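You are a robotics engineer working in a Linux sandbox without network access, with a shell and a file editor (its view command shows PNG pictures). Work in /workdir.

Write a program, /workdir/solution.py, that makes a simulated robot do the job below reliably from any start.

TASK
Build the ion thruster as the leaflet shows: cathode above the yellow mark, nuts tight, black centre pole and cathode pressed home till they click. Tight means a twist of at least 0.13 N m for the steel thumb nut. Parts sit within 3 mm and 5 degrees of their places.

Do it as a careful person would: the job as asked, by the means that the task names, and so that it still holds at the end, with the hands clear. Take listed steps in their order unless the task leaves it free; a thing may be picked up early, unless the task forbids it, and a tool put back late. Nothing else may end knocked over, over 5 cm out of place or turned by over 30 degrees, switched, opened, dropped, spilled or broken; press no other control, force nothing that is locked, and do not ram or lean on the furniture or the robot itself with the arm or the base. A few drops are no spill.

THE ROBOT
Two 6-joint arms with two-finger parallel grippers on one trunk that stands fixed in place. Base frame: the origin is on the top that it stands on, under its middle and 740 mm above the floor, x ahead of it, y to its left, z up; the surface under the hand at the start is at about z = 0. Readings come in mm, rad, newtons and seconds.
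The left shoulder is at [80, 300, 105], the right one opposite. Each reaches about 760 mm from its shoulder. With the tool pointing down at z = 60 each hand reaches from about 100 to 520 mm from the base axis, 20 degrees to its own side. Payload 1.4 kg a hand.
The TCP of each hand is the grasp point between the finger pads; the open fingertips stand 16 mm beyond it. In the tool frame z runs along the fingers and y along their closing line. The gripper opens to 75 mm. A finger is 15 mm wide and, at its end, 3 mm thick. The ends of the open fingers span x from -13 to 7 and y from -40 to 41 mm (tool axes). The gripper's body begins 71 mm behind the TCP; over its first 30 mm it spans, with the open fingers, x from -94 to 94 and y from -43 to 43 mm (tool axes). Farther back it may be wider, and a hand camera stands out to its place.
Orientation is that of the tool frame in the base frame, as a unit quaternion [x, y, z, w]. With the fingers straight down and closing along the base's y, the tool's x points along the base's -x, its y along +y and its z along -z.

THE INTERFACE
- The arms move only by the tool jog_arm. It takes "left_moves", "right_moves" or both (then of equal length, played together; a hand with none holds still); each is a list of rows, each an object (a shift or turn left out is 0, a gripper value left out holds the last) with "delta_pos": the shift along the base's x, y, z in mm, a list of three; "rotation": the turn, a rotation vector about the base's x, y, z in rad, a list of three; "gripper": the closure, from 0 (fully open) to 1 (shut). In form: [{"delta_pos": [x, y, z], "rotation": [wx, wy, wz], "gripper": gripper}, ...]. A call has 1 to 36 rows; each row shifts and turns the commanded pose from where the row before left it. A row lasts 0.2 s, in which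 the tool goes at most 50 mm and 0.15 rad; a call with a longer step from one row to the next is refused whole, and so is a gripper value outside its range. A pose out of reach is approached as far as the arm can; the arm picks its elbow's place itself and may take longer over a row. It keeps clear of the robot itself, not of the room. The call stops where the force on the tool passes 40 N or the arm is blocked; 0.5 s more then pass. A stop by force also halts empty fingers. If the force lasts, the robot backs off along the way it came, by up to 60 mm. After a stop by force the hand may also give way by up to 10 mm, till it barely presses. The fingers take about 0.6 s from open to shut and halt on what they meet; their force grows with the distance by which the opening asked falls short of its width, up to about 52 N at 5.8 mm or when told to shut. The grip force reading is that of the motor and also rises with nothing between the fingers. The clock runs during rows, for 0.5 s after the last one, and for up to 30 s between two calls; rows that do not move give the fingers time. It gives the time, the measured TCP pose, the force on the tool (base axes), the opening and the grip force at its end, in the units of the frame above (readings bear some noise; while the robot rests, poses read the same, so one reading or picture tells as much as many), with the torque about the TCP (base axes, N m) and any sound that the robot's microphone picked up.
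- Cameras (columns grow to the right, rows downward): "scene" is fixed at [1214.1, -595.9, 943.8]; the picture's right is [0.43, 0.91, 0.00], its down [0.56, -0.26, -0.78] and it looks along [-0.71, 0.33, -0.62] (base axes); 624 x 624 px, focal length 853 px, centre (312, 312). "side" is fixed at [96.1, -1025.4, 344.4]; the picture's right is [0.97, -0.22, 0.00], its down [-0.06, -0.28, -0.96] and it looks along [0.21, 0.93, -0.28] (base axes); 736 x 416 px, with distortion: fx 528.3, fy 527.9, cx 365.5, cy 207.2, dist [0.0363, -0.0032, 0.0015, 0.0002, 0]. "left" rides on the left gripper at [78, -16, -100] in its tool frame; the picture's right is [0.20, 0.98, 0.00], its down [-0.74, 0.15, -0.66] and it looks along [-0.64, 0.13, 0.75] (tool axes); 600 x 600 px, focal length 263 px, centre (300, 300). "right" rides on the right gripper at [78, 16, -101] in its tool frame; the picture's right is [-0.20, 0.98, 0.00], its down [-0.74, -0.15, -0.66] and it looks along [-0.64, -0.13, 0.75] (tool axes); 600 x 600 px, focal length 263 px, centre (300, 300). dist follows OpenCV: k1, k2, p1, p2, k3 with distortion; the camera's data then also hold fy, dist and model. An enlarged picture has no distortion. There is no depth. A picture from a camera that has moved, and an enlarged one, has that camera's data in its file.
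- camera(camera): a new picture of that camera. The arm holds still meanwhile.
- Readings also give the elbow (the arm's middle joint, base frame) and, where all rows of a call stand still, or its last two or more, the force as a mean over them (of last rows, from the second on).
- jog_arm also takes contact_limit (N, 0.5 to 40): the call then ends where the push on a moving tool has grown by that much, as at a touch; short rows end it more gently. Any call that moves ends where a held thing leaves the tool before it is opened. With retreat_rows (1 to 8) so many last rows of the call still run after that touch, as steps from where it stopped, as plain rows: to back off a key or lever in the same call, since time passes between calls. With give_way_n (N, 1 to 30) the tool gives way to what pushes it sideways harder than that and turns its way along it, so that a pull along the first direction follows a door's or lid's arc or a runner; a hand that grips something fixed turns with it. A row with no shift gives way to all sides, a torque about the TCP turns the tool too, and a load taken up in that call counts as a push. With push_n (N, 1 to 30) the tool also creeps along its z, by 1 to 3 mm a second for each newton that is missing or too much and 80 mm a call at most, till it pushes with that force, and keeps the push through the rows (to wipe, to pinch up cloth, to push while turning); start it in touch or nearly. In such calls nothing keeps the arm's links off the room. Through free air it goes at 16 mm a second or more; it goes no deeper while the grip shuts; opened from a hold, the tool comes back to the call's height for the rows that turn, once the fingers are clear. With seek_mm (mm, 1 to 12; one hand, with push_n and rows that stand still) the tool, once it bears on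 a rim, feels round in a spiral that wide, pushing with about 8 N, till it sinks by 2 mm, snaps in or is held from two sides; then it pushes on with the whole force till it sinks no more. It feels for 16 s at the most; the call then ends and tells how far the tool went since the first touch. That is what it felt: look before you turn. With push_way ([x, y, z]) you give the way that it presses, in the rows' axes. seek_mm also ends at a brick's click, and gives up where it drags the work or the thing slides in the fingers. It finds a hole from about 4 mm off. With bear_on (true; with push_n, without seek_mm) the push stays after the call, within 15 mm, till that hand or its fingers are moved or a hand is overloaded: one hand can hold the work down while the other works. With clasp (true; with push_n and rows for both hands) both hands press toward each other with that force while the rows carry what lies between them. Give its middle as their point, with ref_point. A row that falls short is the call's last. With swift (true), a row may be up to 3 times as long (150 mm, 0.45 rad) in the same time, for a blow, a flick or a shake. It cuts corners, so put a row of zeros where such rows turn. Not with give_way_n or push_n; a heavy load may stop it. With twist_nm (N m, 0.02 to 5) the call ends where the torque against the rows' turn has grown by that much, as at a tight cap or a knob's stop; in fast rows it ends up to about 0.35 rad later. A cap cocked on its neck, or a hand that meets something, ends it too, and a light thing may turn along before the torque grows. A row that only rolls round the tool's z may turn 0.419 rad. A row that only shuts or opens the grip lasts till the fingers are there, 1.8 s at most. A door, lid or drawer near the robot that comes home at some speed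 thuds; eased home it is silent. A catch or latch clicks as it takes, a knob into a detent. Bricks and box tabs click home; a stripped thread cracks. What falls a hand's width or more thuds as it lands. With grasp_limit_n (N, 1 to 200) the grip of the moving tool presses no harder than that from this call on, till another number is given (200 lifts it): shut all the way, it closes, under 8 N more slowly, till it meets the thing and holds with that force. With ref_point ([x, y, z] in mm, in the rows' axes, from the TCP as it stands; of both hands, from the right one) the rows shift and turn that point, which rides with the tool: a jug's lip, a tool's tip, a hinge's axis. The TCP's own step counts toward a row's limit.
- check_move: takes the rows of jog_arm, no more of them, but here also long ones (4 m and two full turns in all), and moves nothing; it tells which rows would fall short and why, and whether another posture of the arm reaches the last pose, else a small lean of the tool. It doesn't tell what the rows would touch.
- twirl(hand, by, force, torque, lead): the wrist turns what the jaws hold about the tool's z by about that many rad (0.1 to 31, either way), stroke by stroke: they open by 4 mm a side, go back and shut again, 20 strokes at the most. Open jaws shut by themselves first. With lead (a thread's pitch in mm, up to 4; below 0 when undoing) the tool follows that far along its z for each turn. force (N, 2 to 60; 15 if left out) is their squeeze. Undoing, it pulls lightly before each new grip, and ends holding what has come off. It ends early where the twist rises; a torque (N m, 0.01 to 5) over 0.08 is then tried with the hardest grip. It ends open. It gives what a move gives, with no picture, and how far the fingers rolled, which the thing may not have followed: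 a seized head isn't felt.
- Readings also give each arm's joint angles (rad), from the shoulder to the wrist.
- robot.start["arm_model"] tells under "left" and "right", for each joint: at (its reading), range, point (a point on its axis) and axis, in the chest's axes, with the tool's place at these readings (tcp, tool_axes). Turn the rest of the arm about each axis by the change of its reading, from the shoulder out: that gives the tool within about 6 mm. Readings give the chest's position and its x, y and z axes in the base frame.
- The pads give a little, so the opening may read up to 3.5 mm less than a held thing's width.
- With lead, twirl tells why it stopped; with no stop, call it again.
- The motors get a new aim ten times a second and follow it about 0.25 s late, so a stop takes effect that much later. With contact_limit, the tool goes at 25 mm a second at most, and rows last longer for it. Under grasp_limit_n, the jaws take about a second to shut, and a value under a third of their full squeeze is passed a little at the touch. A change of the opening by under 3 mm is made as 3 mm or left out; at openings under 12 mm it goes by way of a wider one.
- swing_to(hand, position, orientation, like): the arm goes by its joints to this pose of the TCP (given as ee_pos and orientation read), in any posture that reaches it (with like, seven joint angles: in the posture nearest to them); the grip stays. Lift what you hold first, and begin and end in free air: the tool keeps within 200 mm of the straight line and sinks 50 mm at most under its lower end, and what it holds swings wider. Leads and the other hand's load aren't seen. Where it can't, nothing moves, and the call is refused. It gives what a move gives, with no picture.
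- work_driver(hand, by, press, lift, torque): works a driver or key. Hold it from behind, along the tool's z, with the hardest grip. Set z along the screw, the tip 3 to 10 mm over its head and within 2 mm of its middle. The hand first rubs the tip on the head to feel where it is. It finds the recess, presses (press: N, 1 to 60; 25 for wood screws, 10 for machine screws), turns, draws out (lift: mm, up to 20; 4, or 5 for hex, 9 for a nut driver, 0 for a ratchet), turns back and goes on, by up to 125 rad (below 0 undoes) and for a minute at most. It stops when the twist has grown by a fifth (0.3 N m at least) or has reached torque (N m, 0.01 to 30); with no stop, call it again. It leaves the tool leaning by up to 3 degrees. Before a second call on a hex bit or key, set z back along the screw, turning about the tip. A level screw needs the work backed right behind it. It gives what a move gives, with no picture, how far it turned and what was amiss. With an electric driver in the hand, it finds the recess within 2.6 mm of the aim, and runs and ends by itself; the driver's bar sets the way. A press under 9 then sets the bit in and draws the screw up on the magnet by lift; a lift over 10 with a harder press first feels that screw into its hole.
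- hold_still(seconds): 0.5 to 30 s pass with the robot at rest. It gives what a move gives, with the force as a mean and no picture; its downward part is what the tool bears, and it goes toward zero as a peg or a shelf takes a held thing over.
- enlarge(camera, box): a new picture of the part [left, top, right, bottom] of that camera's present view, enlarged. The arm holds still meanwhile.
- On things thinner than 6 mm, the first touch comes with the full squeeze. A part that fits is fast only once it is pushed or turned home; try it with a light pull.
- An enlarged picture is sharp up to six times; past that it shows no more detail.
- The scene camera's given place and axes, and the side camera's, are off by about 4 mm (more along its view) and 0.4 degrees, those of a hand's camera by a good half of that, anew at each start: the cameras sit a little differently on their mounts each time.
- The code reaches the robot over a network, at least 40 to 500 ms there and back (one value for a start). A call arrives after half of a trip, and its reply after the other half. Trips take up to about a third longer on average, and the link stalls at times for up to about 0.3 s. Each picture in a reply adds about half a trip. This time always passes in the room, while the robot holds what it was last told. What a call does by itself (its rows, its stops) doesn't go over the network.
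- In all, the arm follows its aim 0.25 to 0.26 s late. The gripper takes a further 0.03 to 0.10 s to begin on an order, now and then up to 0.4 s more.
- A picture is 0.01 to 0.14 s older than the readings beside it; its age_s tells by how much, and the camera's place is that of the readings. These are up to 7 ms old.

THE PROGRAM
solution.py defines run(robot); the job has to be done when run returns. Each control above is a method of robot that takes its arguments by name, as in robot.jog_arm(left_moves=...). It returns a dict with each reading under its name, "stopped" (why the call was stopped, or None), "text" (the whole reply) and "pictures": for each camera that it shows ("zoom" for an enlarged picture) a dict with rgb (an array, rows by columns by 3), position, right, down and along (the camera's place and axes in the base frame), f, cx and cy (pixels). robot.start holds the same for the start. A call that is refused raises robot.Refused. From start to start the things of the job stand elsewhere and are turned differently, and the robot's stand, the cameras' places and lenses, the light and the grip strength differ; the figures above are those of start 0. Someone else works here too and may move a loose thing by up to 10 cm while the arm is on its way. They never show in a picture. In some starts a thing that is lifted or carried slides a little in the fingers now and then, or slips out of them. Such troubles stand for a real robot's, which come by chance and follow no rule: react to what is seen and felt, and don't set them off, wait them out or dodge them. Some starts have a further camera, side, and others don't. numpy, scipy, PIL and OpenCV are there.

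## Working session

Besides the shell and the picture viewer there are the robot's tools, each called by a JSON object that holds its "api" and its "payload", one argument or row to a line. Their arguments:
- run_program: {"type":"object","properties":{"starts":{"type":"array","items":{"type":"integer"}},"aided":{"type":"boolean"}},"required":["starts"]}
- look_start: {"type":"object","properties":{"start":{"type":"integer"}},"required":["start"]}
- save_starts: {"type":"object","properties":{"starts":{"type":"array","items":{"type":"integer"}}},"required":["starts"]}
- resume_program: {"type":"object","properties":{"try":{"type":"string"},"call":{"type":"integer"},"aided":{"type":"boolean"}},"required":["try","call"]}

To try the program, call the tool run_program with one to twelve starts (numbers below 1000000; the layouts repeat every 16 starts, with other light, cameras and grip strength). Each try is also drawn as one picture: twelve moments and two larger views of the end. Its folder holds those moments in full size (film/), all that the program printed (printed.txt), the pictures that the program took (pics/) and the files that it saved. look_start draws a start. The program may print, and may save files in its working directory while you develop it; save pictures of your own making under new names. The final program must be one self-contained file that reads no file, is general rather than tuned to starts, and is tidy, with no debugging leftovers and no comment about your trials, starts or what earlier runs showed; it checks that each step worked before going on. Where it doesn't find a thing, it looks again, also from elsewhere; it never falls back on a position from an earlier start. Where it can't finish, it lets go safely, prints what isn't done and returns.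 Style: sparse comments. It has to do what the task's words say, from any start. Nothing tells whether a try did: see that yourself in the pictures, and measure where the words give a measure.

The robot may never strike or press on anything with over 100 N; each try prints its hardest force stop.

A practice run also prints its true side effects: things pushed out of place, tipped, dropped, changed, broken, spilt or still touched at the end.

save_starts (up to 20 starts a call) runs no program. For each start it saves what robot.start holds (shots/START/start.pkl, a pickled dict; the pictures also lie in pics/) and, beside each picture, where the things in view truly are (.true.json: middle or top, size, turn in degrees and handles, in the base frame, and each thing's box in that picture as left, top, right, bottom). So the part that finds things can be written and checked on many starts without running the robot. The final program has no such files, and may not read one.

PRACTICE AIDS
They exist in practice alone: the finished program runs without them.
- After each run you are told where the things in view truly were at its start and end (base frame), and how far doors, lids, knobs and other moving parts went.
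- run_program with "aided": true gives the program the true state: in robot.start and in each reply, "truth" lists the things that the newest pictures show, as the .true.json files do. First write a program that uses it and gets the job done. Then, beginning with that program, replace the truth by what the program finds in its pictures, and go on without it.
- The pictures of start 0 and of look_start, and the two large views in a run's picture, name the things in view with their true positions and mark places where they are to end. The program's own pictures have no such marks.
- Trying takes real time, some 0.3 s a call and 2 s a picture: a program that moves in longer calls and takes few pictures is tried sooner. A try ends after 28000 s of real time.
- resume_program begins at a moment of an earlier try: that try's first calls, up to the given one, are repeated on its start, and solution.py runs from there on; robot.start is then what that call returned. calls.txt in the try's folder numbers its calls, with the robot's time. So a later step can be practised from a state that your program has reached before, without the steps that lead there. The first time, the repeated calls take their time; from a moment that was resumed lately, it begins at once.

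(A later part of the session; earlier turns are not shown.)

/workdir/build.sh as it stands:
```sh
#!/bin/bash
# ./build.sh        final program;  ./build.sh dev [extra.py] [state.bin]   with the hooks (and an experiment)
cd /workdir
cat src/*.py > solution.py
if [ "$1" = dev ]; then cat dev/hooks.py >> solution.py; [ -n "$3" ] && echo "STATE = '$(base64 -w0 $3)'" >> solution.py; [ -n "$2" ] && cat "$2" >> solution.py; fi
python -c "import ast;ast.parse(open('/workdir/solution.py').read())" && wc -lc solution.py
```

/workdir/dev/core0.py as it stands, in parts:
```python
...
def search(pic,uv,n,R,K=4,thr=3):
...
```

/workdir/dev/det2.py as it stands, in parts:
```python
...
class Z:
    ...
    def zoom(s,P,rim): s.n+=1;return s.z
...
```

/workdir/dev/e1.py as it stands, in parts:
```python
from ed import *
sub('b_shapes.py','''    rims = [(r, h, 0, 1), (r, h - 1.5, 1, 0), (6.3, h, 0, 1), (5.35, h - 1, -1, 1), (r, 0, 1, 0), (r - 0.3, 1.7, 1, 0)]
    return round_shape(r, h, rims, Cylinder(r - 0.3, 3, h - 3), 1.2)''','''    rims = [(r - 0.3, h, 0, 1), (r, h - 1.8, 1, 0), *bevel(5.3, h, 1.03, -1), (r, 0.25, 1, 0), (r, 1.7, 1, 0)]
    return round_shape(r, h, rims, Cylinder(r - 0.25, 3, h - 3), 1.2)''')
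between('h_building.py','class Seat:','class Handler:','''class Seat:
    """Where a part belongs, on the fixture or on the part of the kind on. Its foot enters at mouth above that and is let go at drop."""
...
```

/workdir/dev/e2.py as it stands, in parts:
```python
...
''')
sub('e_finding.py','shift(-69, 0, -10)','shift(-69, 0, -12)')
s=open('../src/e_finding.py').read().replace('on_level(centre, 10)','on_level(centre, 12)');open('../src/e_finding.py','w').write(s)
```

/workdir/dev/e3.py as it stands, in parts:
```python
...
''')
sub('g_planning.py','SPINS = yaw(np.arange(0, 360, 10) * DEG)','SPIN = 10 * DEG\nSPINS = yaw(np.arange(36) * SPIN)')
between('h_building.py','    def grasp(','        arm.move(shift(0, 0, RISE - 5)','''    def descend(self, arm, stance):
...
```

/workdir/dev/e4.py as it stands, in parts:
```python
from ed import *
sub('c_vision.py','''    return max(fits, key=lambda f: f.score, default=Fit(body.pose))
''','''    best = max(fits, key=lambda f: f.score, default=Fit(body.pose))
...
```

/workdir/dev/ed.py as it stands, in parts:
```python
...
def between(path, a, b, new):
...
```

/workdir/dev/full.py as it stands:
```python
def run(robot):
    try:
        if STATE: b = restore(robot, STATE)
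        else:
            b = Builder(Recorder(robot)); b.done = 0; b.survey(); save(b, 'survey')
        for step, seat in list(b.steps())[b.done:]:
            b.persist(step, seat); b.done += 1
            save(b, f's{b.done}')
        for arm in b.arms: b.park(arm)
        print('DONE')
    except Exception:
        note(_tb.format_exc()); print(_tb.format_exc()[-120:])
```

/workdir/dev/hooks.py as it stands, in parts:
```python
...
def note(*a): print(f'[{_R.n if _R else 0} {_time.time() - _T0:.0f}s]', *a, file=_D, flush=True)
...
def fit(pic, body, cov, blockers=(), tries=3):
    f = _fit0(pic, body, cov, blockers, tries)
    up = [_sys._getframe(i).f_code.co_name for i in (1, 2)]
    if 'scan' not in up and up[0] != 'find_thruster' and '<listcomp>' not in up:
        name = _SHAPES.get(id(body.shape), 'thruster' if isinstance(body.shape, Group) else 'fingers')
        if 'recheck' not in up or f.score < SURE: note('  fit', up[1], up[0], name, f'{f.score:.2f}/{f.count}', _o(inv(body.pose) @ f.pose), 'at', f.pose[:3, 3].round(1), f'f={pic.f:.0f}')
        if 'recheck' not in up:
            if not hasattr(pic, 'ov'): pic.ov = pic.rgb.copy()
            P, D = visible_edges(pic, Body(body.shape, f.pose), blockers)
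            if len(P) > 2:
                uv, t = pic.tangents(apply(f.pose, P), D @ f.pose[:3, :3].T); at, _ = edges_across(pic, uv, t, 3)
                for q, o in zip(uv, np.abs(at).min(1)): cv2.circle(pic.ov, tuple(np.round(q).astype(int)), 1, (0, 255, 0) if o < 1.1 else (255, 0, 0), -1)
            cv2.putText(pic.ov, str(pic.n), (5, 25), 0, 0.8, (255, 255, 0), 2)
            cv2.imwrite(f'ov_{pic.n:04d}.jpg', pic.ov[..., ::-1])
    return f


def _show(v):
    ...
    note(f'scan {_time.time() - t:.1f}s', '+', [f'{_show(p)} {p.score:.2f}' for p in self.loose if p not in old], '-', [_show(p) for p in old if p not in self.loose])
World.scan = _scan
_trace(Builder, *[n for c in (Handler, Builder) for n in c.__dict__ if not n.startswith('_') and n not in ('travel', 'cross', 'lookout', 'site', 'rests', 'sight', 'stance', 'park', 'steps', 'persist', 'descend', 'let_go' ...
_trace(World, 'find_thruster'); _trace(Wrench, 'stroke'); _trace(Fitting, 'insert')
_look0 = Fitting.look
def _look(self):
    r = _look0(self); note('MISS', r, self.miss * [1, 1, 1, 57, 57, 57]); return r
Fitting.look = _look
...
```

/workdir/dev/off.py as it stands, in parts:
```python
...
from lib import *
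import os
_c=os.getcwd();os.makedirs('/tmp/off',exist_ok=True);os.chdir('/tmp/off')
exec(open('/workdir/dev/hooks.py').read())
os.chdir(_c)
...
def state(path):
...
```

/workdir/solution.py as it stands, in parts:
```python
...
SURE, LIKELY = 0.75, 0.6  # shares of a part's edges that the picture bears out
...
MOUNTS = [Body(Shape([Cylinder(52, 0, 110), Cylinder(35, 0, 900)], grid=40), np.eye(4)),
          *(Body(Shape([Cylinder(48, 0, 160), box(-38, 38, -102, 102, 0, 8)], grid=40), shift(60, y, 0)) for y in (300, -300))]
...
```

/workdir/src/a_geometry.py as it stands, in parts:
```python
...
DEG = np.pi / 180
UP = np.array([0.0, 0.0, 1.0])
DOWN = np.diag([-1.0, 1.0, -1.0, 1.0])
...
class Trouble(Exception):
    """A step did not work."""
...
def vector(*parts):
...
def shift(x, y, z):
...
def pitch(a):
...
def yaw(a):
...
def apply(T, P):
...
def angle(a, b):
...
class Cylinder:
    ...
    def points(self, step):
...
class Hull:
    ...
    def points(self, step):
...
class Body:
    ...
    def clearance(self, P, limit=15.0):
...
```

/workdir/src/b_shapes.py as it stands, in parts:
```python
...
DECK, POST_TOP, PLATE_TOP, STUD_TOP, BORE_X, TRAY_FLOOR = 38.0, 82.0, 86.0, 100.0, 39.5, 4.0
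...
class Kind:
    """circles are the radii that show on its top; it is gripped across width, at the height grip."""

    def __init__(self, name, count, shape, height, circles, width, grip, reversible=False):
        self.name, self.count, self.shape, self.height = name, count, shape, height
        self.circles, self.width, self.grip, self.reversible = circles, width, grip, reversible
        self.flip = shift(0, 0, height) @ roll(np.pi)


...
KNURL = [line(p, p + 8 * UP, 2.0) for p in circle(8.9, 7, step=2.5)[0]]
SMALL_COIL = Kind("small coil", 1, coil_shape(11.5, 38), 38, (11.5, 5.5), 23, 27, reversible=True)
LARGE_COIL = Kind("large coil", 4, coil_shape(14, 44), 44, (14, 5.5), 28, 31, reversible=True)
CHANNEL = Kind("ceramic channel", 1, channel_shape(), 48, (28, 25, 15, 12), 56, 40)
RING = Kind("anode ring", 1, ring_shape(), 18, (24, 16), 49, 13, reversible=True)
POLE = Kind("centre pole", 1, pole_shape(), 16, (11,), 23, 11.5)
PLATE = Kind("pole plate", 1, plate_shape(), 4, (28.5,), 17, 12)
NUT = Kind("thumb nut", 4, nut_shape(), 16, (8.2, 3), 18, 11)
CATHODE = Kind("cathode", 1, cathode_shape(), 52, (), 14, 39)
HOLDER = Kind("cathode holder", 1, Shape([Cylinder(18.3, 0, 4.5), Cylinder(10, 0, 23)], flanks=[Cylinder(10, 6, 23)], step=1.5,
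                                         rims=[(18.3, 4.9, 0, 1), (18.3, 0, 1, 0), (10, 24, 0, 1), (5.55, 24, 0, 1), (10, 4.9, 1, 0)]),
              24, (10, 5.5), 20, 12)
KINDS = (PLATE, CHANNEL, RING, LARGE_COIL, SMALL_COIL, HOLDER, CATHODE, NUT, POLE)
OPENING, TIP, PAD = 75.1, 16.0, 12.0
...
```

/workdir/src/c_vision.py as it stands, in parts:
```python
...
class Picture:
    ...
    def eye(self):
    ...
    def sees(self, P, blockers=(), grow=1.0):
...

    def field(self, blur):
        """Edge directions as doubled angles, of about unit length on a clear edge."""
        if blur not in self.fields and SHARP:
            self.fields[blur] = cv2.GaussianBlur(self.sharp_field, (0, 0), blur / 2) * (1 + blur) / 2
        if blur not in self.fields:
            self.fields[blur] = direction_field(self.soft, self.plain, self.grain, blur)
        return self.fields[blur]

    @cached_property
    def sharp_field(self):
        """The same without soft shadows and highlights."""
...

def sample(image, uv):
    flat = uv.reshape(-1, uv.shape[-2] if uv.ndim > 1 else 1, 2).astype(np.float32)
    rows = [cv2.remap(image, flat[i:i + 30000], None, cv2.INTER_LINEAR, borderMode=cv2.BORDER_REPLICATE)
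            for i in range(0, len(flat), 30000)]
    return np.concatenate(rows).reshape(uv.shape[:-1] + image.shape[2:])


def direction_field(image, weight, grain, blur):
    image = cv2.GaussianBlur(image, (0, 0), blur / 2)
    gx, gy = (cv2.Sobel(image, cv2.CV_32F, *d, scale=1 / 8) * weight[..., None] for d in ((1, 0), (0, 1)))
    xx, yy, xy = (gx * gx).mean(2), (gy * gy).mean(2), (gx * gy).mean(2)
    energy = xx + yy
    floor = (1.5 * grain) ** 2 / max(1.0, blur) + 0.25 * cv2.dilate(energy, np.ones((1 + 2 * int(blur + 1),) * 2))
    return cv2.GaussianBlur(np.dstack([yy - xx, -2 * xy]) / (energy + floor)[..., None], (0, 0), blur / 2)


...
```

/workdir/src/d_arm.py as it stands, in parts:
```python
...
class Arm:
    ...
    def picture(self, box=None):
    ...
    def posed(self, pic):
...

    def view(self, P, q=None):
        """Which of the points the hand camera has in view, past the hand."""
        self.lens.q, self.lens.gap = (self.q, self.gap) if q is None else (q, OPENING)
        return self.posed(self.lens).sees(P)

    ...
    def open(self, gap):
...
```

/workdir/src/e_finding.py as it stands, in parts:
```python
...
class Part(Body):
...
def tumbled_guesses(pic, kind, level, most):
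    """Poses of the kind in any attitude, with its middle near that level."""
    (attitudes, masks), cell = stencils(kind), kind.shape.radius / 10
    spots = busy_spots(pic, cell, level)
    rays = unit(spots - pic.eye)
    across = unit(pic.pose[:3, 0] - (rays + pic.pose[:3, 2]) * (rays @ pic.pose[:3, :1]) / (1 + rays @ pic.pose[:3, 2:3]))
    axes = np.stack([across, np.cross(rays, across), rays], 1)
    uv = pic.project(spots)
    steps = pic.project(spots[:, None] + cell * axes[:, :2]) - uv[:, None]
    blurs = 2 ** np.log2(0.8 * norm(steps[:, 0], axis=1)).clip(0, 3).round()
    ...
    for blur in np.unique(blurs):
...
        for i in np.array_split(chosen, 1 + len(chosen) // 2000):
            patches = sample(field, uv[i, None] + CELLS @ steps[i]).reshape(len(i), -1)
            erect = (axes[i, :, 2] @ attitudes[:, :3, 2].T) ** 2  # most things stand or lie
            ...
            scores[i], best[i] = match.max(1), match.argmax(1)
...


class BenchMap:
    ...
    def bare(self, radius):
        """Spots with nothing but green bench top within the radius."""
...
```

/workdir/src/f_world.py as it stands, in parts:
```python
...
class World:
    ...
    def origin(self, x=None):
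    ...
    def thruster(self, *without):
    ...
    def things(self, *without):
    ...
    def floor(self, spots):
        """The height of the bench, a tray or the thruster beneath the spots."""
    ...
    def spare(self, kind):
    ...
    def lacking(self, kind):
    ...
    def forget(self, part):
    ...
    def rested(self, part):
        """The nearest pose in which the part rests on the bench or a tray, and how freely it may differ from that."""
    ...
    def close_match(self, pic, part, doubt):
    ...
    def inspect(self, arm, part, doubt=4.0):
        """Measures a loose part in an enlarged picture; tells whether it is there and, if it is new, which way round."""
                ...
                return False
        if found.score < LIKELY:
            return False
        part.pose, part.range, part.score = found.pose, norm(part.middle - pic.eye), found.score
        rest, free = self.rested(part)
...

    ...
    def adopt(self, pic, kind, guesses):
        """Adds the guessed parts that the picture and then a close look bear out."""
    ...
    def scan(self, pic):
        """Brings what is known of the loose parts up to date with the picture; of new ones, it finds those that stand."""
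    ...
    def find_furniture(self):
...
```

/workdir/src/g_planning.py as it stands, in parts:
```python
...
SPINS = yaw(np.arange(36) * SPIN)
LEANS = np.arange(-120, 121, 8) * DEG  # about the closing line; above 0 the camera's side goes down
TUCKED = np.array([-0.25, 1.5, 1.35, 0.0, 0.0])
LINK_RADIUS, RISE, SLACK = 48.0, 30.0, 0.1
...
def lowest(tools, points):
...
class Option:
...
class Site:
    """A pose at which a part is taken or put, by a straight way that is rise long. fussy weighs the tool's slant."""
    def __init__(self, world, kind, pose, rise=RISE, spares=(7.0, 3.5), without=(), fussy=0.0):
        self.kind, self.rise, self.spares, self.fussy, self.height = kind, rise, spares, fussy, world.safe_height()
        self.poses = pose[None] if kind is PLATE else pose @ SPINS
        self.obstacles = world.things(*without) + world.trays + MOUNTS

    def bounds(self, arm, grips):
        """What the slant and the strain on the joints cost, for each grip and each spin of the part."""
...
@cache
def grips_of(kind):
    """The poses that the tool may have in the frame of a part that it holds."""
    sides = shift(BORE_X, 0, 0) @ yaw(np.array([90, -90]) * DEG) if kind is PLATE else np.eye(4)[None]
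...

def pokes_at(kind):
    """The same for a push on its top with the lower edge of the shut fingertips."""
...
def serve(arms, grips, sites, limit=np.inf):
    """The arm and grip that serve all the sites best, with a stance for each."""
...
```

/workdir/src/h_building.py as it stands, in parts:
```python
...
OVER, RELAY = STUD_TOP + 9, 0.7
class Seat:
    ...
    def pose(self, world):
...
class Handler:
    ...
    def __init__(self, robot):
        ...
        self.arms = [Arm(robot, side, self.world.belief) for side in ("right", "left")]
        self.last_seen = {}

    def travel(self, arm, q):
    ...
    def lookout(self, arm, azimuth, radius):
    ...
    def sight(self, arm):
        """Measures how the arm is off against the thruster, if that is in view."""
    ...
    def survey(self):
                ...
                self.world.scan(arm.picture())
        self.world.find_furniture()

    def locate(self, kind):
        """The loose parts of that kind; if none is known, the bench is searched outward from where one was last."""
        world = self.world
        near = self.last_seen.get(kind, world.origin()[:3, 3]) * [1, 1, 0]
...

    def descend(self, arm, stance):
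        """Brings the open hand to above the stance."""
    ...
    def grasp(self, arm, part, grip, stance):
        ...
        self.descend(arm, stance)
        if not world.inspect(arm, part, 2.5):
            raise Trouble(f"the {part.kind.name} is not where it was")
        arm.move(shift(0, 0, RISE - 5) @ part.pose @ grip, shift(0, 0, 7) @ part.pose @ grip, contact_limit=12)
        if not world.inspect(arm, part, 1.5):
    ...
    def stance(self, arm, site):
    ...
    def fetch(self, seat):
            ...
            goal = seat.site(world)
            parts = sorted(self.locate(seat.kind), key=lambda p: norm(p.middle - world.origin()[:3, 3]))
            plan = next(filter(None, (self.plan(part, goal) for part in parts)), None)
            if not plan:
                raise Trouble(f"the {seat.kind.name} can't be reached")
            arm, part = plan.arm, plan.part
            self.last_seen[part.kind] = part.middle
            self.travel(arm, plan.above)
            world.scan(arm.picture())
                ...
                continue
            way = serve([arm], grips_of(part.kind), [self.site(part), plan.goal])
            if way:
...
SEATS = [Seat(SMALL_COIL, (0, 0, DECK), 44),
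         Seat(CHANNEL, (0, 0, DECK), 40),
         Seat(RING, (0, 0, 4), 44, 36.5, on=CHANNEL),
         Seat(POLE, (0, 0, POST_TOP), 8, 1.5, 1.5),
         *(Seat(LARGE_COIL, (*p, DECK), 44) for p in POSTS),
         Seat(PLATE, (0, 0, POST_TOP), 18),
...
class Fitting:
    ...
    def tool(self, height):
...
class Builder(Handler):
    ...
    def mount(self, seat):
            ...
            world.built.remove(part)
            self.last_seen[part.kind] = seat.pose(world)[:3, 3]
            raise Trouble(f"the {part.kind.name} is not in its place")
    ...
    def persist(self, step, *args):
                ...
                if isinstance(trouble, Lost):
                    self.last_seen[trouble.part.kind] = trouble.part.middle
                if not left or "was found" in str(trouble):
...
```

```bash
cd /workdir && dev/e <<'EOF'
sub('c_vision','import os\nSHARP = os.environ.get("SH")\n','')
between('c_vision','    def field(self, blur):','def sample(','''    def field(self, blur):
        if blur not in self.fields:
            self.fields[blur] = cv2.GaussianBlur(self.sharp_edges, (0, 0), blur / 2) * (1 + blur) / 2
        return self.fields[blur]

    @cached_property
    def sharp_edges(self):
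        return direction_field(1.5 * (self.soft - cv2.GaussianBlur(self.soft, (0, 0), 2)), self.plain, self.grain, 1)


''')
sub('c_vision','''def direction_field(image, weight, grain, blur):
''','''def direction_field(image, weight, grain, blur):
    """Edge directions as doubled angles, of about unit length on a clear edge."""
''')
sub('e_finding','''        chosen, field = np.nonzero(blurs == blur)[0], cv2.GaussianBlur(pic.sharp_field, (0, 0), blur / 2) * (1 + blur) / 2
''','''        chosen = np.nonzero(blurs == blur)[0]
''')
sub('e_finding','sample(field, uv[i, None]','sample(pic.field(blur), uv[i, None]')
sub('f_world','''        if found.score < LIKELY:
            return False
        part.pose, part.range''','''        if found.score < (0.45 if part in self.loose and not part.upright else LIKELY):
            return False
        if kind.reversible and found.pose[2, 2] < -0.5:
            found = self.close_match(pic, Part(kind, found.pose @ kind.flip), 1.0)
        part.pose, part.range''')

# grips
sub('b_shapes','''it is gripped across width, at the height grip."""

    def __init__(self, name, count, shape, height, circles, width, grip, reversible=False):''','''it is gripped across width, at one of the heights in grips."""

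    def __init__(self, name, count, shape, height, circles, width, grips, reversible=False):''')
sub('b_shapes','self.circles, self.width, self.grip, self.reversible = circles, width, grip, reversible','self.circles, self.width, self.grips, self.reversible = circles, width, grips, reversible')
sub('b_shapes','23, 27, reversible','23, (27, 34), reversible')
sub('b_shapes','28, 31, reversible','28, (31, 39), reversible')
sub('b_shapes','56, 40)','56, (40, 26, 10))')
sub('b_shapes','49, 13, reversible','49, (13, 15), reversible')
sub('b_shapes','23, 11.5)','23, (11.5, 13.5, 4))')
sub('b_shapes','(28.5,), 17, 12)','(28.5,), 17, (12, 18))')
sub('b_shapes','18, 11)','18, (11, 13, 8))')
sub('b_shapes','14, 39)','14, (39, 45, 31))')
sub('b_shapes','20, 12)','20, ())')
sub('g_planning','LEANS = np.arange(-120, 121, 8) * DEG','LEANS = np.arange(-174, 181, 6) * DEG')
between('g_planning','@cache\ndef grips_of','def pokes_at','''@cache
def grips_of(kind, every=False):
    """The poses that the tool may have in the frame of a part that it holds."""
    sides = shift(BORE_X, 0, 0) @ yaw(np.array([90, -90]) * DEG) if kind is PLATE else np.eye(4)[None]
    return np.vstack([side @ shift(0, 0, z) @ pitch(-LEANS) @ DOWN @ shift(0, 0, -PAD)
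                      for z in kind.grips[:None if every else 1] for side in sides])


''')
sub('g_planning','''        self.poses = pose[None] if kind is PLATE else pose @ SPINS
''','''        self.poses = pose[None] if kind is PLATE else pose @ SPINS
        if kind.reversible and pose[2, 2] < 0.5:
            self.poses = np.vstack([self.poses, self.poses @ kind.flip])
''')

sub('h_building','        self.last_seen = {}\n','')
sub('h_building','''        self.world.find_furniture()
''','''        self.world.find_furniture()
        self.world.astray = {CATHODE: p.middle for p in self.world.spare(HOLDER)}
        for kind in KINDS:
            self.search(kind, 5)
''')
between('h_building','    def locate(self','    def descend(self','''    def search(self, kind, patience):
        """Looks for the missing parts of a kind where the chance to see one is best, given where none has shown so far."""
        world = self.world
        near = [world.astray.pop(kind)] if kind in world.astray else [b.middle for b in world.trays + [world.thruster()]]
        if world.lacking(kind) <= 0:
            return
        spots = vector(*np.meshgrid(np.arange(0, 700, 20), np.arange(-900, 900, 20)), OVER).reshape(-1, 3)
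        spots[:, 2] = world.floor(spots) + min(kind.width, kind.shape.hi[2]) / 2
        chance = sum((1 + (norm((spots - p)[:, :2], axis=1) / 80) ** 2) ** -1.5 for p in near)
        views = [(arm, self.lookout(arm, *place)) for arm in self.arms for place in product(range(-100, 101, 20), range(150, 400, 80))]
        views = [(arm, q) for arm, q in views if clearance(arm, q[None], OPENING, world.easels + MOUNTS) > 9]
        odds = np.array([arm.view(spots, q, world.things()) * (1.9 - norm(spots - arm.lens.eye, axis=1) / 250).clip(0, 0.85)
                         for arm, q in views])
        for _ in range(patience):
            best = np.argmax(odds @ chance)
            (arm, q), here, odds[best] = views[best], odds[best].copy(), 0
            self.travel(arm, q)
            arm.open(OPENING)
            self.sight(arm)
            world.scan(arm.picture())
            while world.lacking(kind) > 0 and (here * chance).max() > 0.15 * (odds * chance).max():
                middle = spots[np.argmax(here * chance)]
                tile = (np.abs(spots - middle) < [85, 85, 7]).all(1) & (here > 0)
                pic = arm.zoom(spots[tile], kind.shape.radius + 10)
                world.adopt(pic, kind, tumbled_guesses(pic, kind, middle[2], 12))
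                chance[tile] *= 1 - here[tile]
                here[tile] = 0
            if world.lacking(kind) <= 0:
                return

    def locate(self, kind):
        """The loose parts of that kind, the nearest to the thruster first."""
        world = self.world
        if kind in world.astray or not world.spare(kind):
            self.search(kind, 4 if world.spare(kind) else 10)
        if not world.spare(kind):
            raise Trouble(f"no {kind.name} was found")
        return sorted(world.spare(kind), key=lambda p: norm(p.middle - world.origin()[:3, 3]))

    def site(self, part):
        world = self.world
        rest = world.rested(part)[0]
        on_top = part.middle[2] > DECK and np.abs(apply(inv(world.origin()), part.middle)[:2]).max() < 60
        rise = max(RISE, OVER - part.points[:, 2].min()) if on_top else RISE
        return Site(world, part.kind, rest if abs(part.pose[2, 3] - rest[2, 3]) < 4 else part.pose, rise, without=[part])

    def rests(self, part):
        """Sites on the bare bench at which a part may be set down to be gripped anew."""
        world, kind = self.world, part.kind
        room = 75 if kind is PLATE else 55
        taker, giver = (min(self.arms, key=lambda a: norm(a.base[:3, 3] - p)) for p in (part.middle, world.origin()[:3, 3]))
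        spots = sorted(world.map.bare(room - 5), key=lambda s: sum((norm(a.base[:3, 3] - s) - 300) ** 2 for a in (taker, giver)))
        chosen, obstacles = [], world.things(part) + MOUNTS
        for s in spots:
            if len(chosen) < 4 and s[0] > 140 and all(norm(s - c) > 50 for c in chosen):
                chosen += [s] * all(b.clearance(s[None], 80) > room for b in obstacles)
        tilts = [92] if kind is CATHODE else [0] if part.upright or kind is PLATE else [0, 92]
        turns = [yaw(a * DEG) @ pitch(tilt * DEG) @ shift(*-kind.shape.middle)
                 for tilt in tilts for a in range(0, 360, 45 if tilt or kind is PLATE else 360)]
        return [Site(world, kind, shift(s[0], s[1], -lowest(T, kind.shape.corners)) @ T, without=[part]) for T in turns for s in chosen]

    def plan(self, part, goal):
        """The best way to take the part to the goal, or to a rest from where it gets there more safely."""
        start, grips = self.site(part), grips_of(part.kind, not part.upright)
        best, target = serve(self.arms, grips, [start, goal]), goal
        limit = best.cost if best else np.inf
        taking = limit > 1.3 and serve(self.arms, grips, [start])
        for rest in self.rests(part) if taking else ():
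            second = serve(self.arms, grips, [rest, goal], limit - RELAY - taking.cost)
            first = second and serve(self.arms, grips, [start, rest], limit - RELAY - second.cost)
            if first:
                best, target, limit = first, rest, first.cost + second.cost + RELAY
        return best and Option(limit, arm=best.arm, above=best.stance.above, part=part, goal=target, grips=grips)

''')
sub('h_building','''            parts = sorted(self.locate(seat.kind), key=lambda p: norm(p.middle - world.origin()[:3, 3]))
            plan = next(filter(None, (self.plan(part, goal) for part in parts)), None)
''','''            plan = next(filter(None, (self.plan(part, goal) for part in self.locate(seat.kind))), None)
''')
sub('h_building','            self.last_seen[part.kind] = part.middle\n','')
sub('h_building','serve([arm], grips_of(part.kind), [self.site(part), plan.goal])','serve([arm], plan.grips, [self.site(part), plan.goal])')
sub('h_building','self.last_seen[part.kind] = seat.pose(world)[:3, 3]','world.astray[part.kind] = seat.pose(world)[:3, 3]')
sub('h_building','self.last_seen[trouble.part.kind] = trouble.part.middle','self.world.forget(trouble.part)')
sub('h_building','''        if not world.inspect(arm, part, 2.5):
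''','''        if not world.inspect(arm, part, 2.5):
            world.forget(part)
''')
sub('d_arm','def view(self, P, q=None):','def view(self, P, q=None, blockers=()):')
sub('d_arm','return self.posed(self.lens).sees(P)','return self.posed(self.lens).sees(P, blockers)')
EOF
cd dev && cat > pl.py <<'EOF'
from off import *
import lay
RUNS={int(p.split('start')[1]):p[14:] for p in sorted(glob.glob('/workdir/runs/02[01]*')+glob.glob('/workdir/runs/01[0-9]_start0')) if glob.glob(p+'/state*survey*')}
def upto(s,kind):
    b=state(RUNS[s]+'/state*survey*');w=b.world;w.astray={}
    for seat in SEATS:
        if seat.kind is kind: return b,seat
        for p in w.spare(seat.kind)[:1]: w.loose.remove(p)
        w.built.append(Part(seat.kind,inv(w.origin())@seat.pose(w)))
def say(b,part,goal):
    t=time.time();o=b.plan(part,goal)
    if not o: return f'NONE take={bool(serve(b.arms,grips_of(part.kind,True),[b.site(part)]))} {time.time()-t:.0f}s'
    way=serve([o.arm],o.grips,[b.site(part),o.goal])
    return f"{o.cost:.1f} {o.arm.side} {'direct' if o.goal is goal else 'rest%d'%round(angle(o.goal.poses[0,:3,2],UP)/DEG)} lean {angle(way.grip[:3,2],-UP)/DEG:.0f} slant {angle(way.stance.tool[:3,2],-UP)/DEG:.0f} {time.time()-t:.0f}s"
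if __name__=='__main__':
    for s in sorted(RUNS):
        try: b,seat=upto(s,CATHODE)
        except Exception as e: print(s,e);continue
        for p in b.world.spare(CATHODE): print(s,p.middle,say(b,p,seat.site(b.world)))
EOF
python pl.py
```

```text
0 not enough values to unpack (expected 3, got 2)
7 [ 235.56 -217.13    6.58] 2.7 right direct lean 72 slant 21 9s
9 [ 590.26 -113.65   31.82] NONE take=False 16s
10 [ 225.54 -180.9     7.11] 2.5 right direct lean 84 slant 8 11s
11 [ 370.39 -502.43    9.77] 1.9 right direct lean 78 slant 13 7s
15 [ 164.17 -393.09   12.49] NONE take=False 12s
```

```bash
cd /workdir && python - <<'EOF'
s=open('dev/hooks.py').read()
s=s.replace("up = [_sys._getframe(i).f_code.co_name for i in (1, 2)]","up = [_sys._getframe(i).f_code.co_name.replace('close_match', 'inspect') for i in (1, 2)]").replace("if 'scan' not in up","if 'adopt' not in up")
s=s.replace("World.scan = _scan","""World.scan = _scan
_adopt0 = World.adopt
def _adopt(self, pic, kind, g):
    old = list(self.loose); _adopt0(self, pic, kind, g)
    if pic.f > 270: note('tile', pic.n, kind.name, [f'{_show(p)} {p.score:.2f} tilt {angle(p.pose[:3, 2], UP) / DEG:.0f}' for p in self.loose if p not in old])
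World.adopt = _adopt""")
open('dev/hooks.py','w').write(s)
EOF
cp -r src bak/src_023; ./build.sh dev dev/full.py; df -h /workdir | tail -1; du -sh runs
```

```text
 2029 96271 solution.py
/dev/vda        252G  3.8G   78G   5% /
2.2G	runs
```

{"api": "run_program", "payload": {
  "starts": [0,1,2,4,6,9,11,12]
}}

```text
start 0: the program ran to its end; ended at 391 s after 281 calls; force stops 8, the hardest at 64 N; side effects: ion stand is still touched; picture: runs/023_start0/film.png
truly, at the start (base frame, mm): small coil middle [337.0, 168.0, 23.0], turned -63.0 degrees; ceramic channel middle [196.0, -317.0, 28.0], turned -86.0 degrees; anode ring middle [332.0, -302.0, 13.0], turned -86.0 degrees; large coil middle [303.0, 235.0, 26.0], turned -63.0 degrees; large coil middle [371.0, 101.0, 26.0], turned -63.0 degrees; large coil middle [386.0, 237.0, 26.0], turned -63.0 degrees; large coil middle [422.0, 166.0, 26.0], turned -63.0 degrees; pole plate middle [322.0, -426.0, 16.0], turned -86.0 degrees; steel thumb nut middle [232.0, 203.0, 12.0], turned -63.0 degrees; steel thumb nut middle [256.0, 156.0, 12.0], turned -63.0 degrees; steel thumb nut middle [279.0, 110.0, 12.0], turned -63.0 degrees; steel thumb nut middle [302.0, 63.0, 12.0], turned -63.0 degrees; centre pole middle [198.0, -399.0, 12.0], turned -86.0 degrees; hollow cathode middle [299.0, -542.0, 8.0], turned -25.0 degrees; black kit tray middle [337.0, 168.0, 6.0], turned -63.0 degrees; blue kit tray middle [269.0, -384.0, 6.0], turned -86.0 degrees
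truly, at the end (base frame, mm): small coil middle [348.0, -105.0, 57.0], turned -93.0 degrees; ceramic channel middle [348.0, -105.0, 62.0], turned -25.0 degrees; anode ring middle [348.0, -105.0, 51.0], turned -55.0 degrees; large coil middle [303.0, 235.0, 26.0], turned -63.0 degrees; large coil middle [385.0, -143.0, 60.0], turned -132.0 degrees; large coil middle [386.0, 237.0, 26.0], turned -63.0 degrees; large coil middle [385.0, -67.0, 60.0], turned 117.0 degrees; pole plate middle [322.0, -426.0, 16.0], turned -86.0 degrees; steel thumb nut middle [232.0, 203.0, 12.0], turned -63.0 degrees; steel thumb nut middle [256.0, 156.0, 12.0], turned -63.0 degrees; steel thumb nut middle [279.0, 110.0, 12.0], turned -63.0 degrees; steel thumb nut middle [302.0, 63.0, 12.0], turned -63.0 degrees; centre pole middle [347.0, -105.0, 90.0], turned -15.0 degrees; hollow cathode middle [299.0, -542.0, 8.0], turned -25.0 degrees; black kit tray middle [337.0, 168.0, 6.0], turned -63.0 degrees; leaflet middle [668.0, -69.0, 133.0], turned -89.0 degrees
e 1456, in cross
    raise Trouble("the arm was stopped on its way")
<run_path>.Trouble: the arm was stopped on its way

start 1: the program ran to its end; ended at 1018 s after 719 calls; force stops 0; side effects: none; picture: runs/023_start1/film.png
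truly, at the start (base frame, mm): small coil middle [235.0, 80.0, 23.0], turned -32.0 degrees; ceramic channel middle [418.0, -337.0, 28.0], turned -68.0 degrees; anode ring middle [542.0, -281.0, 13.0], turned -68.0 degrees; large coil middle [171.0, 120.0, 26.0], turned -32.0 degrees; large coil middle [298.0, 40.0, 26.0], turned -32.0 degrees; large coil middle [241.0, 165.0, 26.0], turned -32.0 degrees; large coil middle [309.0, 122.0, 26.0], turned -32.0 degrees; pole plate middle [571.0, -402.0, 16.0], turned -68.0 degrees; steel thumb nut middle [127.0, 56.0, 12.0], turned -32.0 degrees; steel thumb nut middle [171.0, 28.0, 12.0], turned -32.0 degrees; steel thumb nut middle [215.0, 0.0, 12.0], turned -32.0 degrees; steel thumb nut middle [259.0, -28.0, 12.0], turned -32.0 degrees; centre pole middle [445.0, -415.0, 12.0], turned -68.0 degrees; hollow cathode middle [622.0, -289.0, 12.0], turned -14.0 degrees; blue kit tray middle [508.0, -379.0, 6.0], turned -68.0 degrees; cathode holder middle [470.0, -478.0, 16.0], turned -68.0 degrees
truly, at the end (base frame, mm): small coil middle [392.0, -139.0, 57.0], turned -72.0 degrees; ceramic channel middle [392.0, -139.0, 62.0], turned -37.0 degrees; anode ring middle [392.0, -139.0, 51.0], turned -43.0 degrees; large coil middle [388.0, -193.0, 60.0], turned -32.0 degrees; large coil middle [445.0, -143.0, 60.0], turned -61.0 degrees; large coil middle [339.0, -135.0, 60.0], turned -81.0 degrees; large coil middle [395.0, -86.0, 60.0], turned -41.0 degrees; pole plate middle [392.0, -139.0, 94.0], turned -49.0 degrees; steel thumb nut middle [388.0, -193.0, 94.0], turned -109.0 degrees; steel thumb nut middle [338.0, -135.0, 94.0], turned -92.0 degrees; steel thumb nut middle [396.0, -85.0, 94.0], turned -80.0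 degrees; steel thumb nut middle [445.0, -143.0, 94.0], turned -60.0 degrees; centre pole middle [392.0, -139.0, 90.0], turned -27.0 degrees; hollow cathode middle [659.0, -297.0, 8.0], turned 171.0 degrees; blue kit tray middle [508.0, -379.0, 6.0], turned -68.0 degrees; cathode holder middle [470.0, -478.0, 16.0], turned -68.0 degrees
, in fetch
    raise Trouble(f"the {seat.kind.name} can't be reached")
<run_path>.Trouble: the cathode can't be reached

start 2: the program ran to its end; ended at 1141 s after 751 calls; force stops 0; side effects: none; picture: runs/023_start2/film.png
truly, at the start (base frame, mm): small coil middle [245.0, -69.0, 23.0], turned -66.0 degrees; ceramic channel middle [366.0, -485.0, 28.0], turned -83.0 degrees; anode ring middle [501.0, -461.0, 13.0], turned -83.0 degrees; large coil middle [215.0, 0.0, 26.0], turned -66.0 degrees; large coil middle [275.0, -137.0, 26.0], turned -66.0 degrees; large coil middle [297.0, -2.0, 26.0], turned -66.0 degrees; large coil middle [330.0, -75.0, 26.0], turned -66.0 degrees; pole plate middle [498.0, -586.0, 16.0], turned -83.0 degrees; steel thumb nut middle [142.0, -29.0, 12.0], turned -66.0 degrees; steel thumb nut middle [163.0, -76.0, 12.0], turned -66.0 degrees; steel thumb nut middle [184.0, -124.0, 12.0], turned -66.0 degrees; steel thumb nut middle [205.0, -171.0, 12.0], turned -66.0 degrees; centre pole middle [373.0, -567.0, 12.0], turned -83.0 degrees; hollow cathode middle [366.0, -653.0, 12.0], turned 49.0 degrees; cathode holder middle [383.0, -633.0, 16.0], turned -83.0 degrees; blue kit tray middle [443.0, -548.0, 6.0], turned -83.0 degrees
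truly, at the end (base frame, mm): small coil middle [371.0, -285.0, 57.0], turned -112.0 degrees; ceramic channel middle [371.0, -285.0, 62.0], turned -49.0 degrees; anode ring middle [371.0, -285.0, 51.0], turned -58.0 degrees; large coil middle [336.0, -326.0, 60.0], turned -92.0 degrees; large coil middle [412.0, -320.0, 60.0], turned -112.0 degrees; large coil middle [330.0, -250.0, 60.0], turned -152.0 degrees; large coil middle [405.0, -244.0, 60.0], turned -91.0 degrees; pole plate middle [370.0, -285.0, 94.0], turned -85.0 degrees; steel thumb nut middle [336.0, -326.0, 94.0], turned -161.0 degrees; steel thumb nut middle [330.0, -250.0, 94.0], turned -141.0 degrees; steel thumb nut middle [406.0, -244.0, 94.0], turned -129.0 degrees; steel thumb nut middle [412.0, -320.0, 94.0], turned -127.0 degrees; centre pole middle [371.0, -285.0, 90.0], turned -38.0 degrees; hollow cathode middle [374.0, -324.0, 116.0], turned 6.0 degrees; cathode holder middle [384.0, -634.0, 16.0], turned -89.0 degrees; blue kit tray middle [443.0, -548.0, 6.0], turned -83.0 degrees
DONE

start 4: the program ran to its end; ended at 1081 s after 735 calls; force stops 0; side effects: none; picture: runs/023_start4/film.png
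truly, at the start (base frame, mm): small coil middle [414.0, 78.0, 23.0], turned -100.0 degrees; ceramic channel middle [333.0, -326.0, 28.0], turned -118.0 degrees; anode ring middle [457.0, -384.0, 13.0], turned -118.0 degrees; large coil middle [427.0, 152.0, 26.0], turned -100.0 degrees; large coil middle [401.0, 4.0, 26.0], turned -100.0 degrees; large coil middle [495.0, 104.0, 26.0], turned -100.0 degrees; large coil middle [481.0, 25.0, 26.0], turned -100.0 degrees; pole plate middle [383.0, -484.0, 16.0], turned -118.0 degrees; steel thumb nut middle [351.0, 168.0, 12.0], turned -100.0 degrees; steel thumb nut middle [342.0, 117.0, 12.0], turned -100.0 degrees; steel thumb nut middle [333.0, 66.0, 12.0], turned -100.0 degrees; steel thumb nut middle [323.0, 15.0, 12.0], turned -100.0 degrees; centre pole middle [292.0, -397.0, 12.0], turned -118.0 degrees; hollow cathode middle [426.0, -337.0, 15.0], turned -116.0 degrees; blue kit tray middle [360.0, -421.0, 6.0], turned -118.0 degrees; cathode holder middle [260.0, -457.0, 16.0], turned -118.0 degrees
truly, at the end (base frame, mm): small coil middle [372.0, -147.0, 57.0], turned -123.0 degrees; ceramic channel middle [372.0, -147.0, 62.0], turned -90.0 degrees; anode ring middle [372.0, -147.0, 51.0], turned -170.0 degrees; large coil middle [333.0, -184.0, 60.0], turned 178.0 degrees; large coil middle [409.0, -186.0, 60.0], turned -156.0 degrees; large coil middle [336.0, -108.0, 60.0], turned -132.0 degrees; large coil middle [412.0, -110.0, 60.0], turned -120.0 degrees; pole plate middle [372.0, -148.0, 94.0], turned -92.0 degrees; steel thumb nut middle [333.0, -184.0, 94.0], turned -161.0 degrees; steel thumb nut middle [336.0, -108.0, 94.0], turned -156.0 degrees; steel thumb nut middle [412.0,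 -111.0, 94.0], turned -137.0 degrees; steel thumb nut middle [409.0, -187.0, 94.0], turned -138.0 degrees; centre pole middle [373.0, -147.0, 90.0], turned -70.0 degrees; hollow cathode middle [371.0, -187.0, 116.0], turned -156.0 degrees; cathode holder middle [260.0, -457.0, 16.0], turned -118.0 degrees; blue kit tray middle [360.0, -421.0, 6.0], turned -118.0 degrees
DONE

start 6: the program ran to its end; ended at 1638 s after 830 calls; force stops 0; side effects: none; picture: runs/023_start6/film.png
truly, at the start (base frame, mm): small coil middle [363.0, 59.0, 23.0], turned -97.0 degrees; ceramic channel middle [267.0, -377.0, 28.0], turned -80.0 degrees; anode ring middle [400.0, -348.0, 13.0], turned -80.0 degrees; large coil middle [371.0, 133.0, 26.0], turned -97.0 degrees; large coil middle [354.0, -16.0, 26.0], turned -97.0 degrees; large coil middle [442.0, 90.0, 26.0], turned -97.0 degrees; large coil middle [432.0, 10.0, 26.0], turned -97.0 degrees; pole plate middle [403.0, -472.0, 16.0], turned -80.0 degrees; steel thumb nut middle [294.0, 145.0, 12.0], turned -97.0 degrees; steel thumb nut middle [288.0, 93.0, 12.0], turned -97.0 degrees; steel thumb nut middle [282.0, 42.0, 12.0], turned -97.0 degrees; steel thumb nut middle [276.0, -10.0, 12.0], turned -97.0 degrees; centre pole middle [277.0, -458.0, 12.0], turned -80.0 degrees; hollow cathode middle [143.0, -378.0, 8.0], turned -8.0 degrees; blue kit tray middle [346.0, -436.0, 6.0], turned -80.0 degrees; leaflet middle [642.0, -216.0, 133.0], turned -96.0 degrees
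truly, at the end (base frame, mm): small coil middle [325.0, -155.0, 57.0], turned -120.0 degrees; ceramic channel middle [325.0, -155.0, 62.0], turned -33.0 degrees; anode ring middle [325.0, -155.0, 51.0], turned -43.0 degrees; large coil middle [286.0, -191.0, 60.0], turned -130.0 degrees; large coil middle [361.0, -194.0, 60.0], turned -149.0 degrees; large coil middle [289.0, -115.0, 60.0], turned -130.0 degrees; large coil middle [365.0, -119.0, 60.0], turned -109.0 degrees; pole plate middle [325.0, -155.0, 94.0], turned -93.0 degrees; steel thumb nut middle [286.0, -191.0, 94.0], turned -147.0 degrees; steel thumb nut middle [289.0, -115.0, 94.0], turned -137.0 degrees; steel thumb nut middle [365.0, -119.0, 94.0], turned -132.0 degrees; steel thumb nut middle [362.0, -194.0, 94.0], turned -131.0 degrees; centre pole middle [326.0, -155.0, 90.0], turned -24.0 degrees; hollow cathode middle [143.0, -378.0, 8.0], turned -8.0 degrees; cathode holder middle [288.0, -525.0, 16.0], turned -80.0 degrees; blue kit tray middle [346.0, -436.0, 6.0], turned -80.0 degrees
rasp
    raise Trouble(f"the {part.kind.name} is not where it was")
<run_path>.Trouble: the cathode is not where it was

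start 9: the program ran to its end; ended at 1110 s after 730 calls; force stops 0; side effects: none; picture: runs/023_start9/film.png
truly, at the start (base frame, mm): small coil middle [319.0, 196.0, 23.0], turned -87.0 degrees; ceramic channel middle [247.0, -230.0, 28.0], turned -90.0 degrees; anode ring middle [383.0, -224.0, 13.0], turned -90.0 degrees; large coil middle [316.0, 271.0, 26.0], turned -87.0 degrees; large coil middle [322.0, 121.0, 26.0], turned -87.0 degrees; large coil middle [392.0, 239.0, 26.0], turned -87.0 degrees; large coil middle [396.0, 159.0, 26.0], turned -87.0 degrees; pole plate middle [365.0, -347.0, 16.0], turned -90.0 degrees; steel thumb nut middle [238.0, 270.0, 12.0], turned -87.0 degrees; steel thumb nut middle [240.0, 218.0, 12.0], turned -87.0 degrees; steel thumb nut middle [242.0, 166.0, 12.0], turned -87.0 degrees; steel thumb nut middle [245.0, 114.0, 12.0], turned -87.0 degrees; centre pole middle [243.0, -312.0, 12.0], turned -90.0 degrees; hollow cathode middle [364.0, -158.0, 17.0], turned 100.0 degrees; blue kit tray middle [315.0, -302.0, 6.0], turned -90.0 degrees; black kit tray middle [319.0, 196.0, 6.0], turned -87.0 degrees
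truly, at the end (base frame, mm): small coil middle [315.0, -53.0, 57.0], turned -115.0 degrees; ceramic channel middle [315.0, -53.0, 62.0], turned -68.0 degrees; anode ring middle [314.0, -53.0, 51.0], turned -58.0 degrees; large coil middle [279.0, -92.0, 60.0], turned 167.0 degrees; large coil middle [355.0, -89.0, 60.0], turned -155.0 degrees; large coil middle [276.0, -16.0, 60.0], turned -136.0 degrees; large coil middle [352.0, -13.0, 60.0], turned -165.0 degrees; pole plate middle [315.0, -53.0, 94.0], turned -88.0 degrees; steel thumb nut middle [279.0, -92.0, 94.0], turned -160.0 degrees; steel thumb nut middle [276.0, -16.0, 94.0], turned -145.0 degrees; steel thumb nut middle [352.0, -13.0, 94.0], turned -111.0 degrees; steel thumb nut middle [355.0, -89.0, 94.0], turned -117.0 degrees; centre pole middle [315.0, -53.0, 90.0], turned -58.0 degrees; hollow cathode middle [316.0, -93.0, 116.0], turned -124.0 degrees; cathode holder middle [241.0, -382.0, 16.0], turned -89.0 degrees; blue kit tray middle [312.0, -303.0, 6.0], turned -89.0 degrees
DONE

start 11: the program ran to its end; ended at 1210 s after 716 calls; force stops 0; side effects: none; picture: runs/023_start11/film.png
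truly, at the start (base frame, mm): small coil middle [305.0, 36.0, 23.0], turned -118.0 degrees; ceramic channel middle [223.0, -414.0, 28.0], turned -111.0 degrees; anode ring middle [352.0, -457.0, 13.0], turned -111.0 degrees; large coil middle [341.0, 102.0, 26.0], turned -118.0 degrees; large coil middle [269.0, -30.0, 26.0], turned -118.0 degrees; large coil middle [390.0, 36.0, 26.0], turned -118.0 degrees; large coil middle [352.0, -35.0, 26.0], turned -118.0 degrees; pole plate middle [291.0, -566.0, 16.0], turned -111.0 degrees; steel thumb nut middle [273.0, 142.0, 12.0], turned -118.0 degrees; steel thumb nut middle [249.0, 96.0, 12.0], turned -118.0 degrees; steel thumb nut middle [224.0, 50.0, 12.0], turned -118.0 degrees; steel thumb nut middle [199.0, 4.0, 12.0], turned -118.0 degrees; centre pole middle [190.0, -489.0, 12.0], turned -111.0 degrees; hollow cathode middle [369.0, -501.0, 12.0], turned 161.0 degrees; cathode holder middle [165.0, -552.0, 16.0], turned -111.0 degrees; blue kit tray middle [261.0, -505.0, 6.0], turned -111.0 degrees
truly, at the end (base frame, mm): small coil middle [334.0, -236.0, 57.0], turned -161.0 degrees; ceramic channel middle [334.0, -236.0, 62.0], turned -64.0 degrees; anode ring middle [333.0, -236.0, 51.0], turned -74.0 degrees; large coil middle [294.0, -272.0, 60.0], turned -151.0 degrees; large coil middle [374.0, -200.0, 60.0], turned -152.0 degrees; large coil middle [298.0, -197.0, 60.0], turned 167.0 degrees; large coil middle [370.0, -276.0, 60.0], turned -165.0 degrees; pole plate middle [334.0, -237.0, 94.0], turned -93.0 degrees; steel thumb nut middle [295.0, -272.0, 94.0], turned 174.0 degrees; steel thumb nut middle [298.0, -196.0, 94.0], turned -176.0 degrees; steel thumb nut middle [374.0, -200.0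, 94.0], turned 175.0 degrees; steel thumb nut middle [371.0, -276.0, 94.0], turned -179.0 degrees; centre pole middle [334.0, -236.0, 90.0], turned -40.0 degrees; hollow cathode middle [332.0, -276.0, 116.0], turned -55.0 degrees; cathode holder middle [165.0, -552.0, 16.0], turned -111.0 degrees; blue kit tray middle [261.0, -505.0, 6.0], turned -111.0 degrees
DONE

start 12: the program ran to its end; ended at 234 s after 164 calls; force stops 0; side effects: none; picture: runs/023_start12/film.png
truly, at the start (base frame, mm): small coil middle [279.0, 14.0, 23.0], turned -68.0 degrees; ceramic channel middle [218.0, -423.0, 28.0], turned -114.0 degrees; anode ring middle [345.0, -473.0, 13.0], turned -114.0 degrees; large coil middle [251.0, 84.0, 26.0], turned -68.0 degrees; large coil middle [307.0, -56.0, 26.0], turned -68.0 degrees; large coil middle [334.0, 79.0, 26.0], turned -68.0 degrees; large coil middle [363.0, 5.0, 26.0], turned -68.0 degrees; pole plate middle [279.0, -578.0, 16.0], turned -114.0 degrees; steel thumb nut middle [178.0, 58.0, 12.0], turned -68.0 degrees; steel thumb nut middle [197.0, 9.0, 12.0], turned -68.0 degrees; steel thumb nut middle [216.0, -39.0, 12.0], turned -68.0 degrees; steel thumb nut middle [235.0, -87.0, 12.0], turned -68.0 degrees; centre pole middle [181.0, -497.0, 12.0], turned -114.0 degrees; hollow cathode middle [211.0, -552.0, 12.0], turned 121.0 degrees; leaflet middle [653.0, -266.0, 133.0], turned -89.0 degrees; blue kit tray middle [251.0, -517.0, 6.0], turned -114.0 degrees
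truly, at the end (base frame, mm): small coil middle [376.0, -257.0, 57.0], turned -120.0 degrees; ceramic channel middle [375.0, -257.0, 62.0], turned -65.0 degrees; anode ring middle [375.0, -257.0, 51.0], turned -72.0 degrees; large coil middle [251.0, 84.0, 26.0], turned -68.0 degrees; large coil middle [307.0, -56.0, 26.0], turned -68.0 degrees; large coil middle [334.0, 79.0, 26.0], turned -68.0 degrees; large coil middle [363.0, 5.0, 26.0], turned -68.0 degrees; pole plate middle [279.0, -578.0, 16.0], turned -114.0 degrees; steel thumb nut middle [178.0, 58.0, 12.0], turned -68.0 degrees; steel thumb nut middle [197.0, 9.0, 12.0], turned -68.0 degrees; steel thumb nut middle [216.0, -39.0, 12.0], turned -68.0 degrees; steel thumb nut middle [235.0, -87.0, 12.0], turned -68.0 degrees; centre pole middle [212.0, -496.0, 12.0], turned -105.0 degrees; hollow cathode middle [215.0, -550.0, 12.0], turned 36.0 degrees; blue kit tray middle [251.0, -517.0, 6.0], turned -114.0 degrees; cathode holder middle [154.0, -559.0, 16.0], turned -114.0 degrees
 fetch
    raise Trouble(f"the {seat.kind.name} can't be reached")
<run_path>.Trouble: the centre pole can't be reached
```

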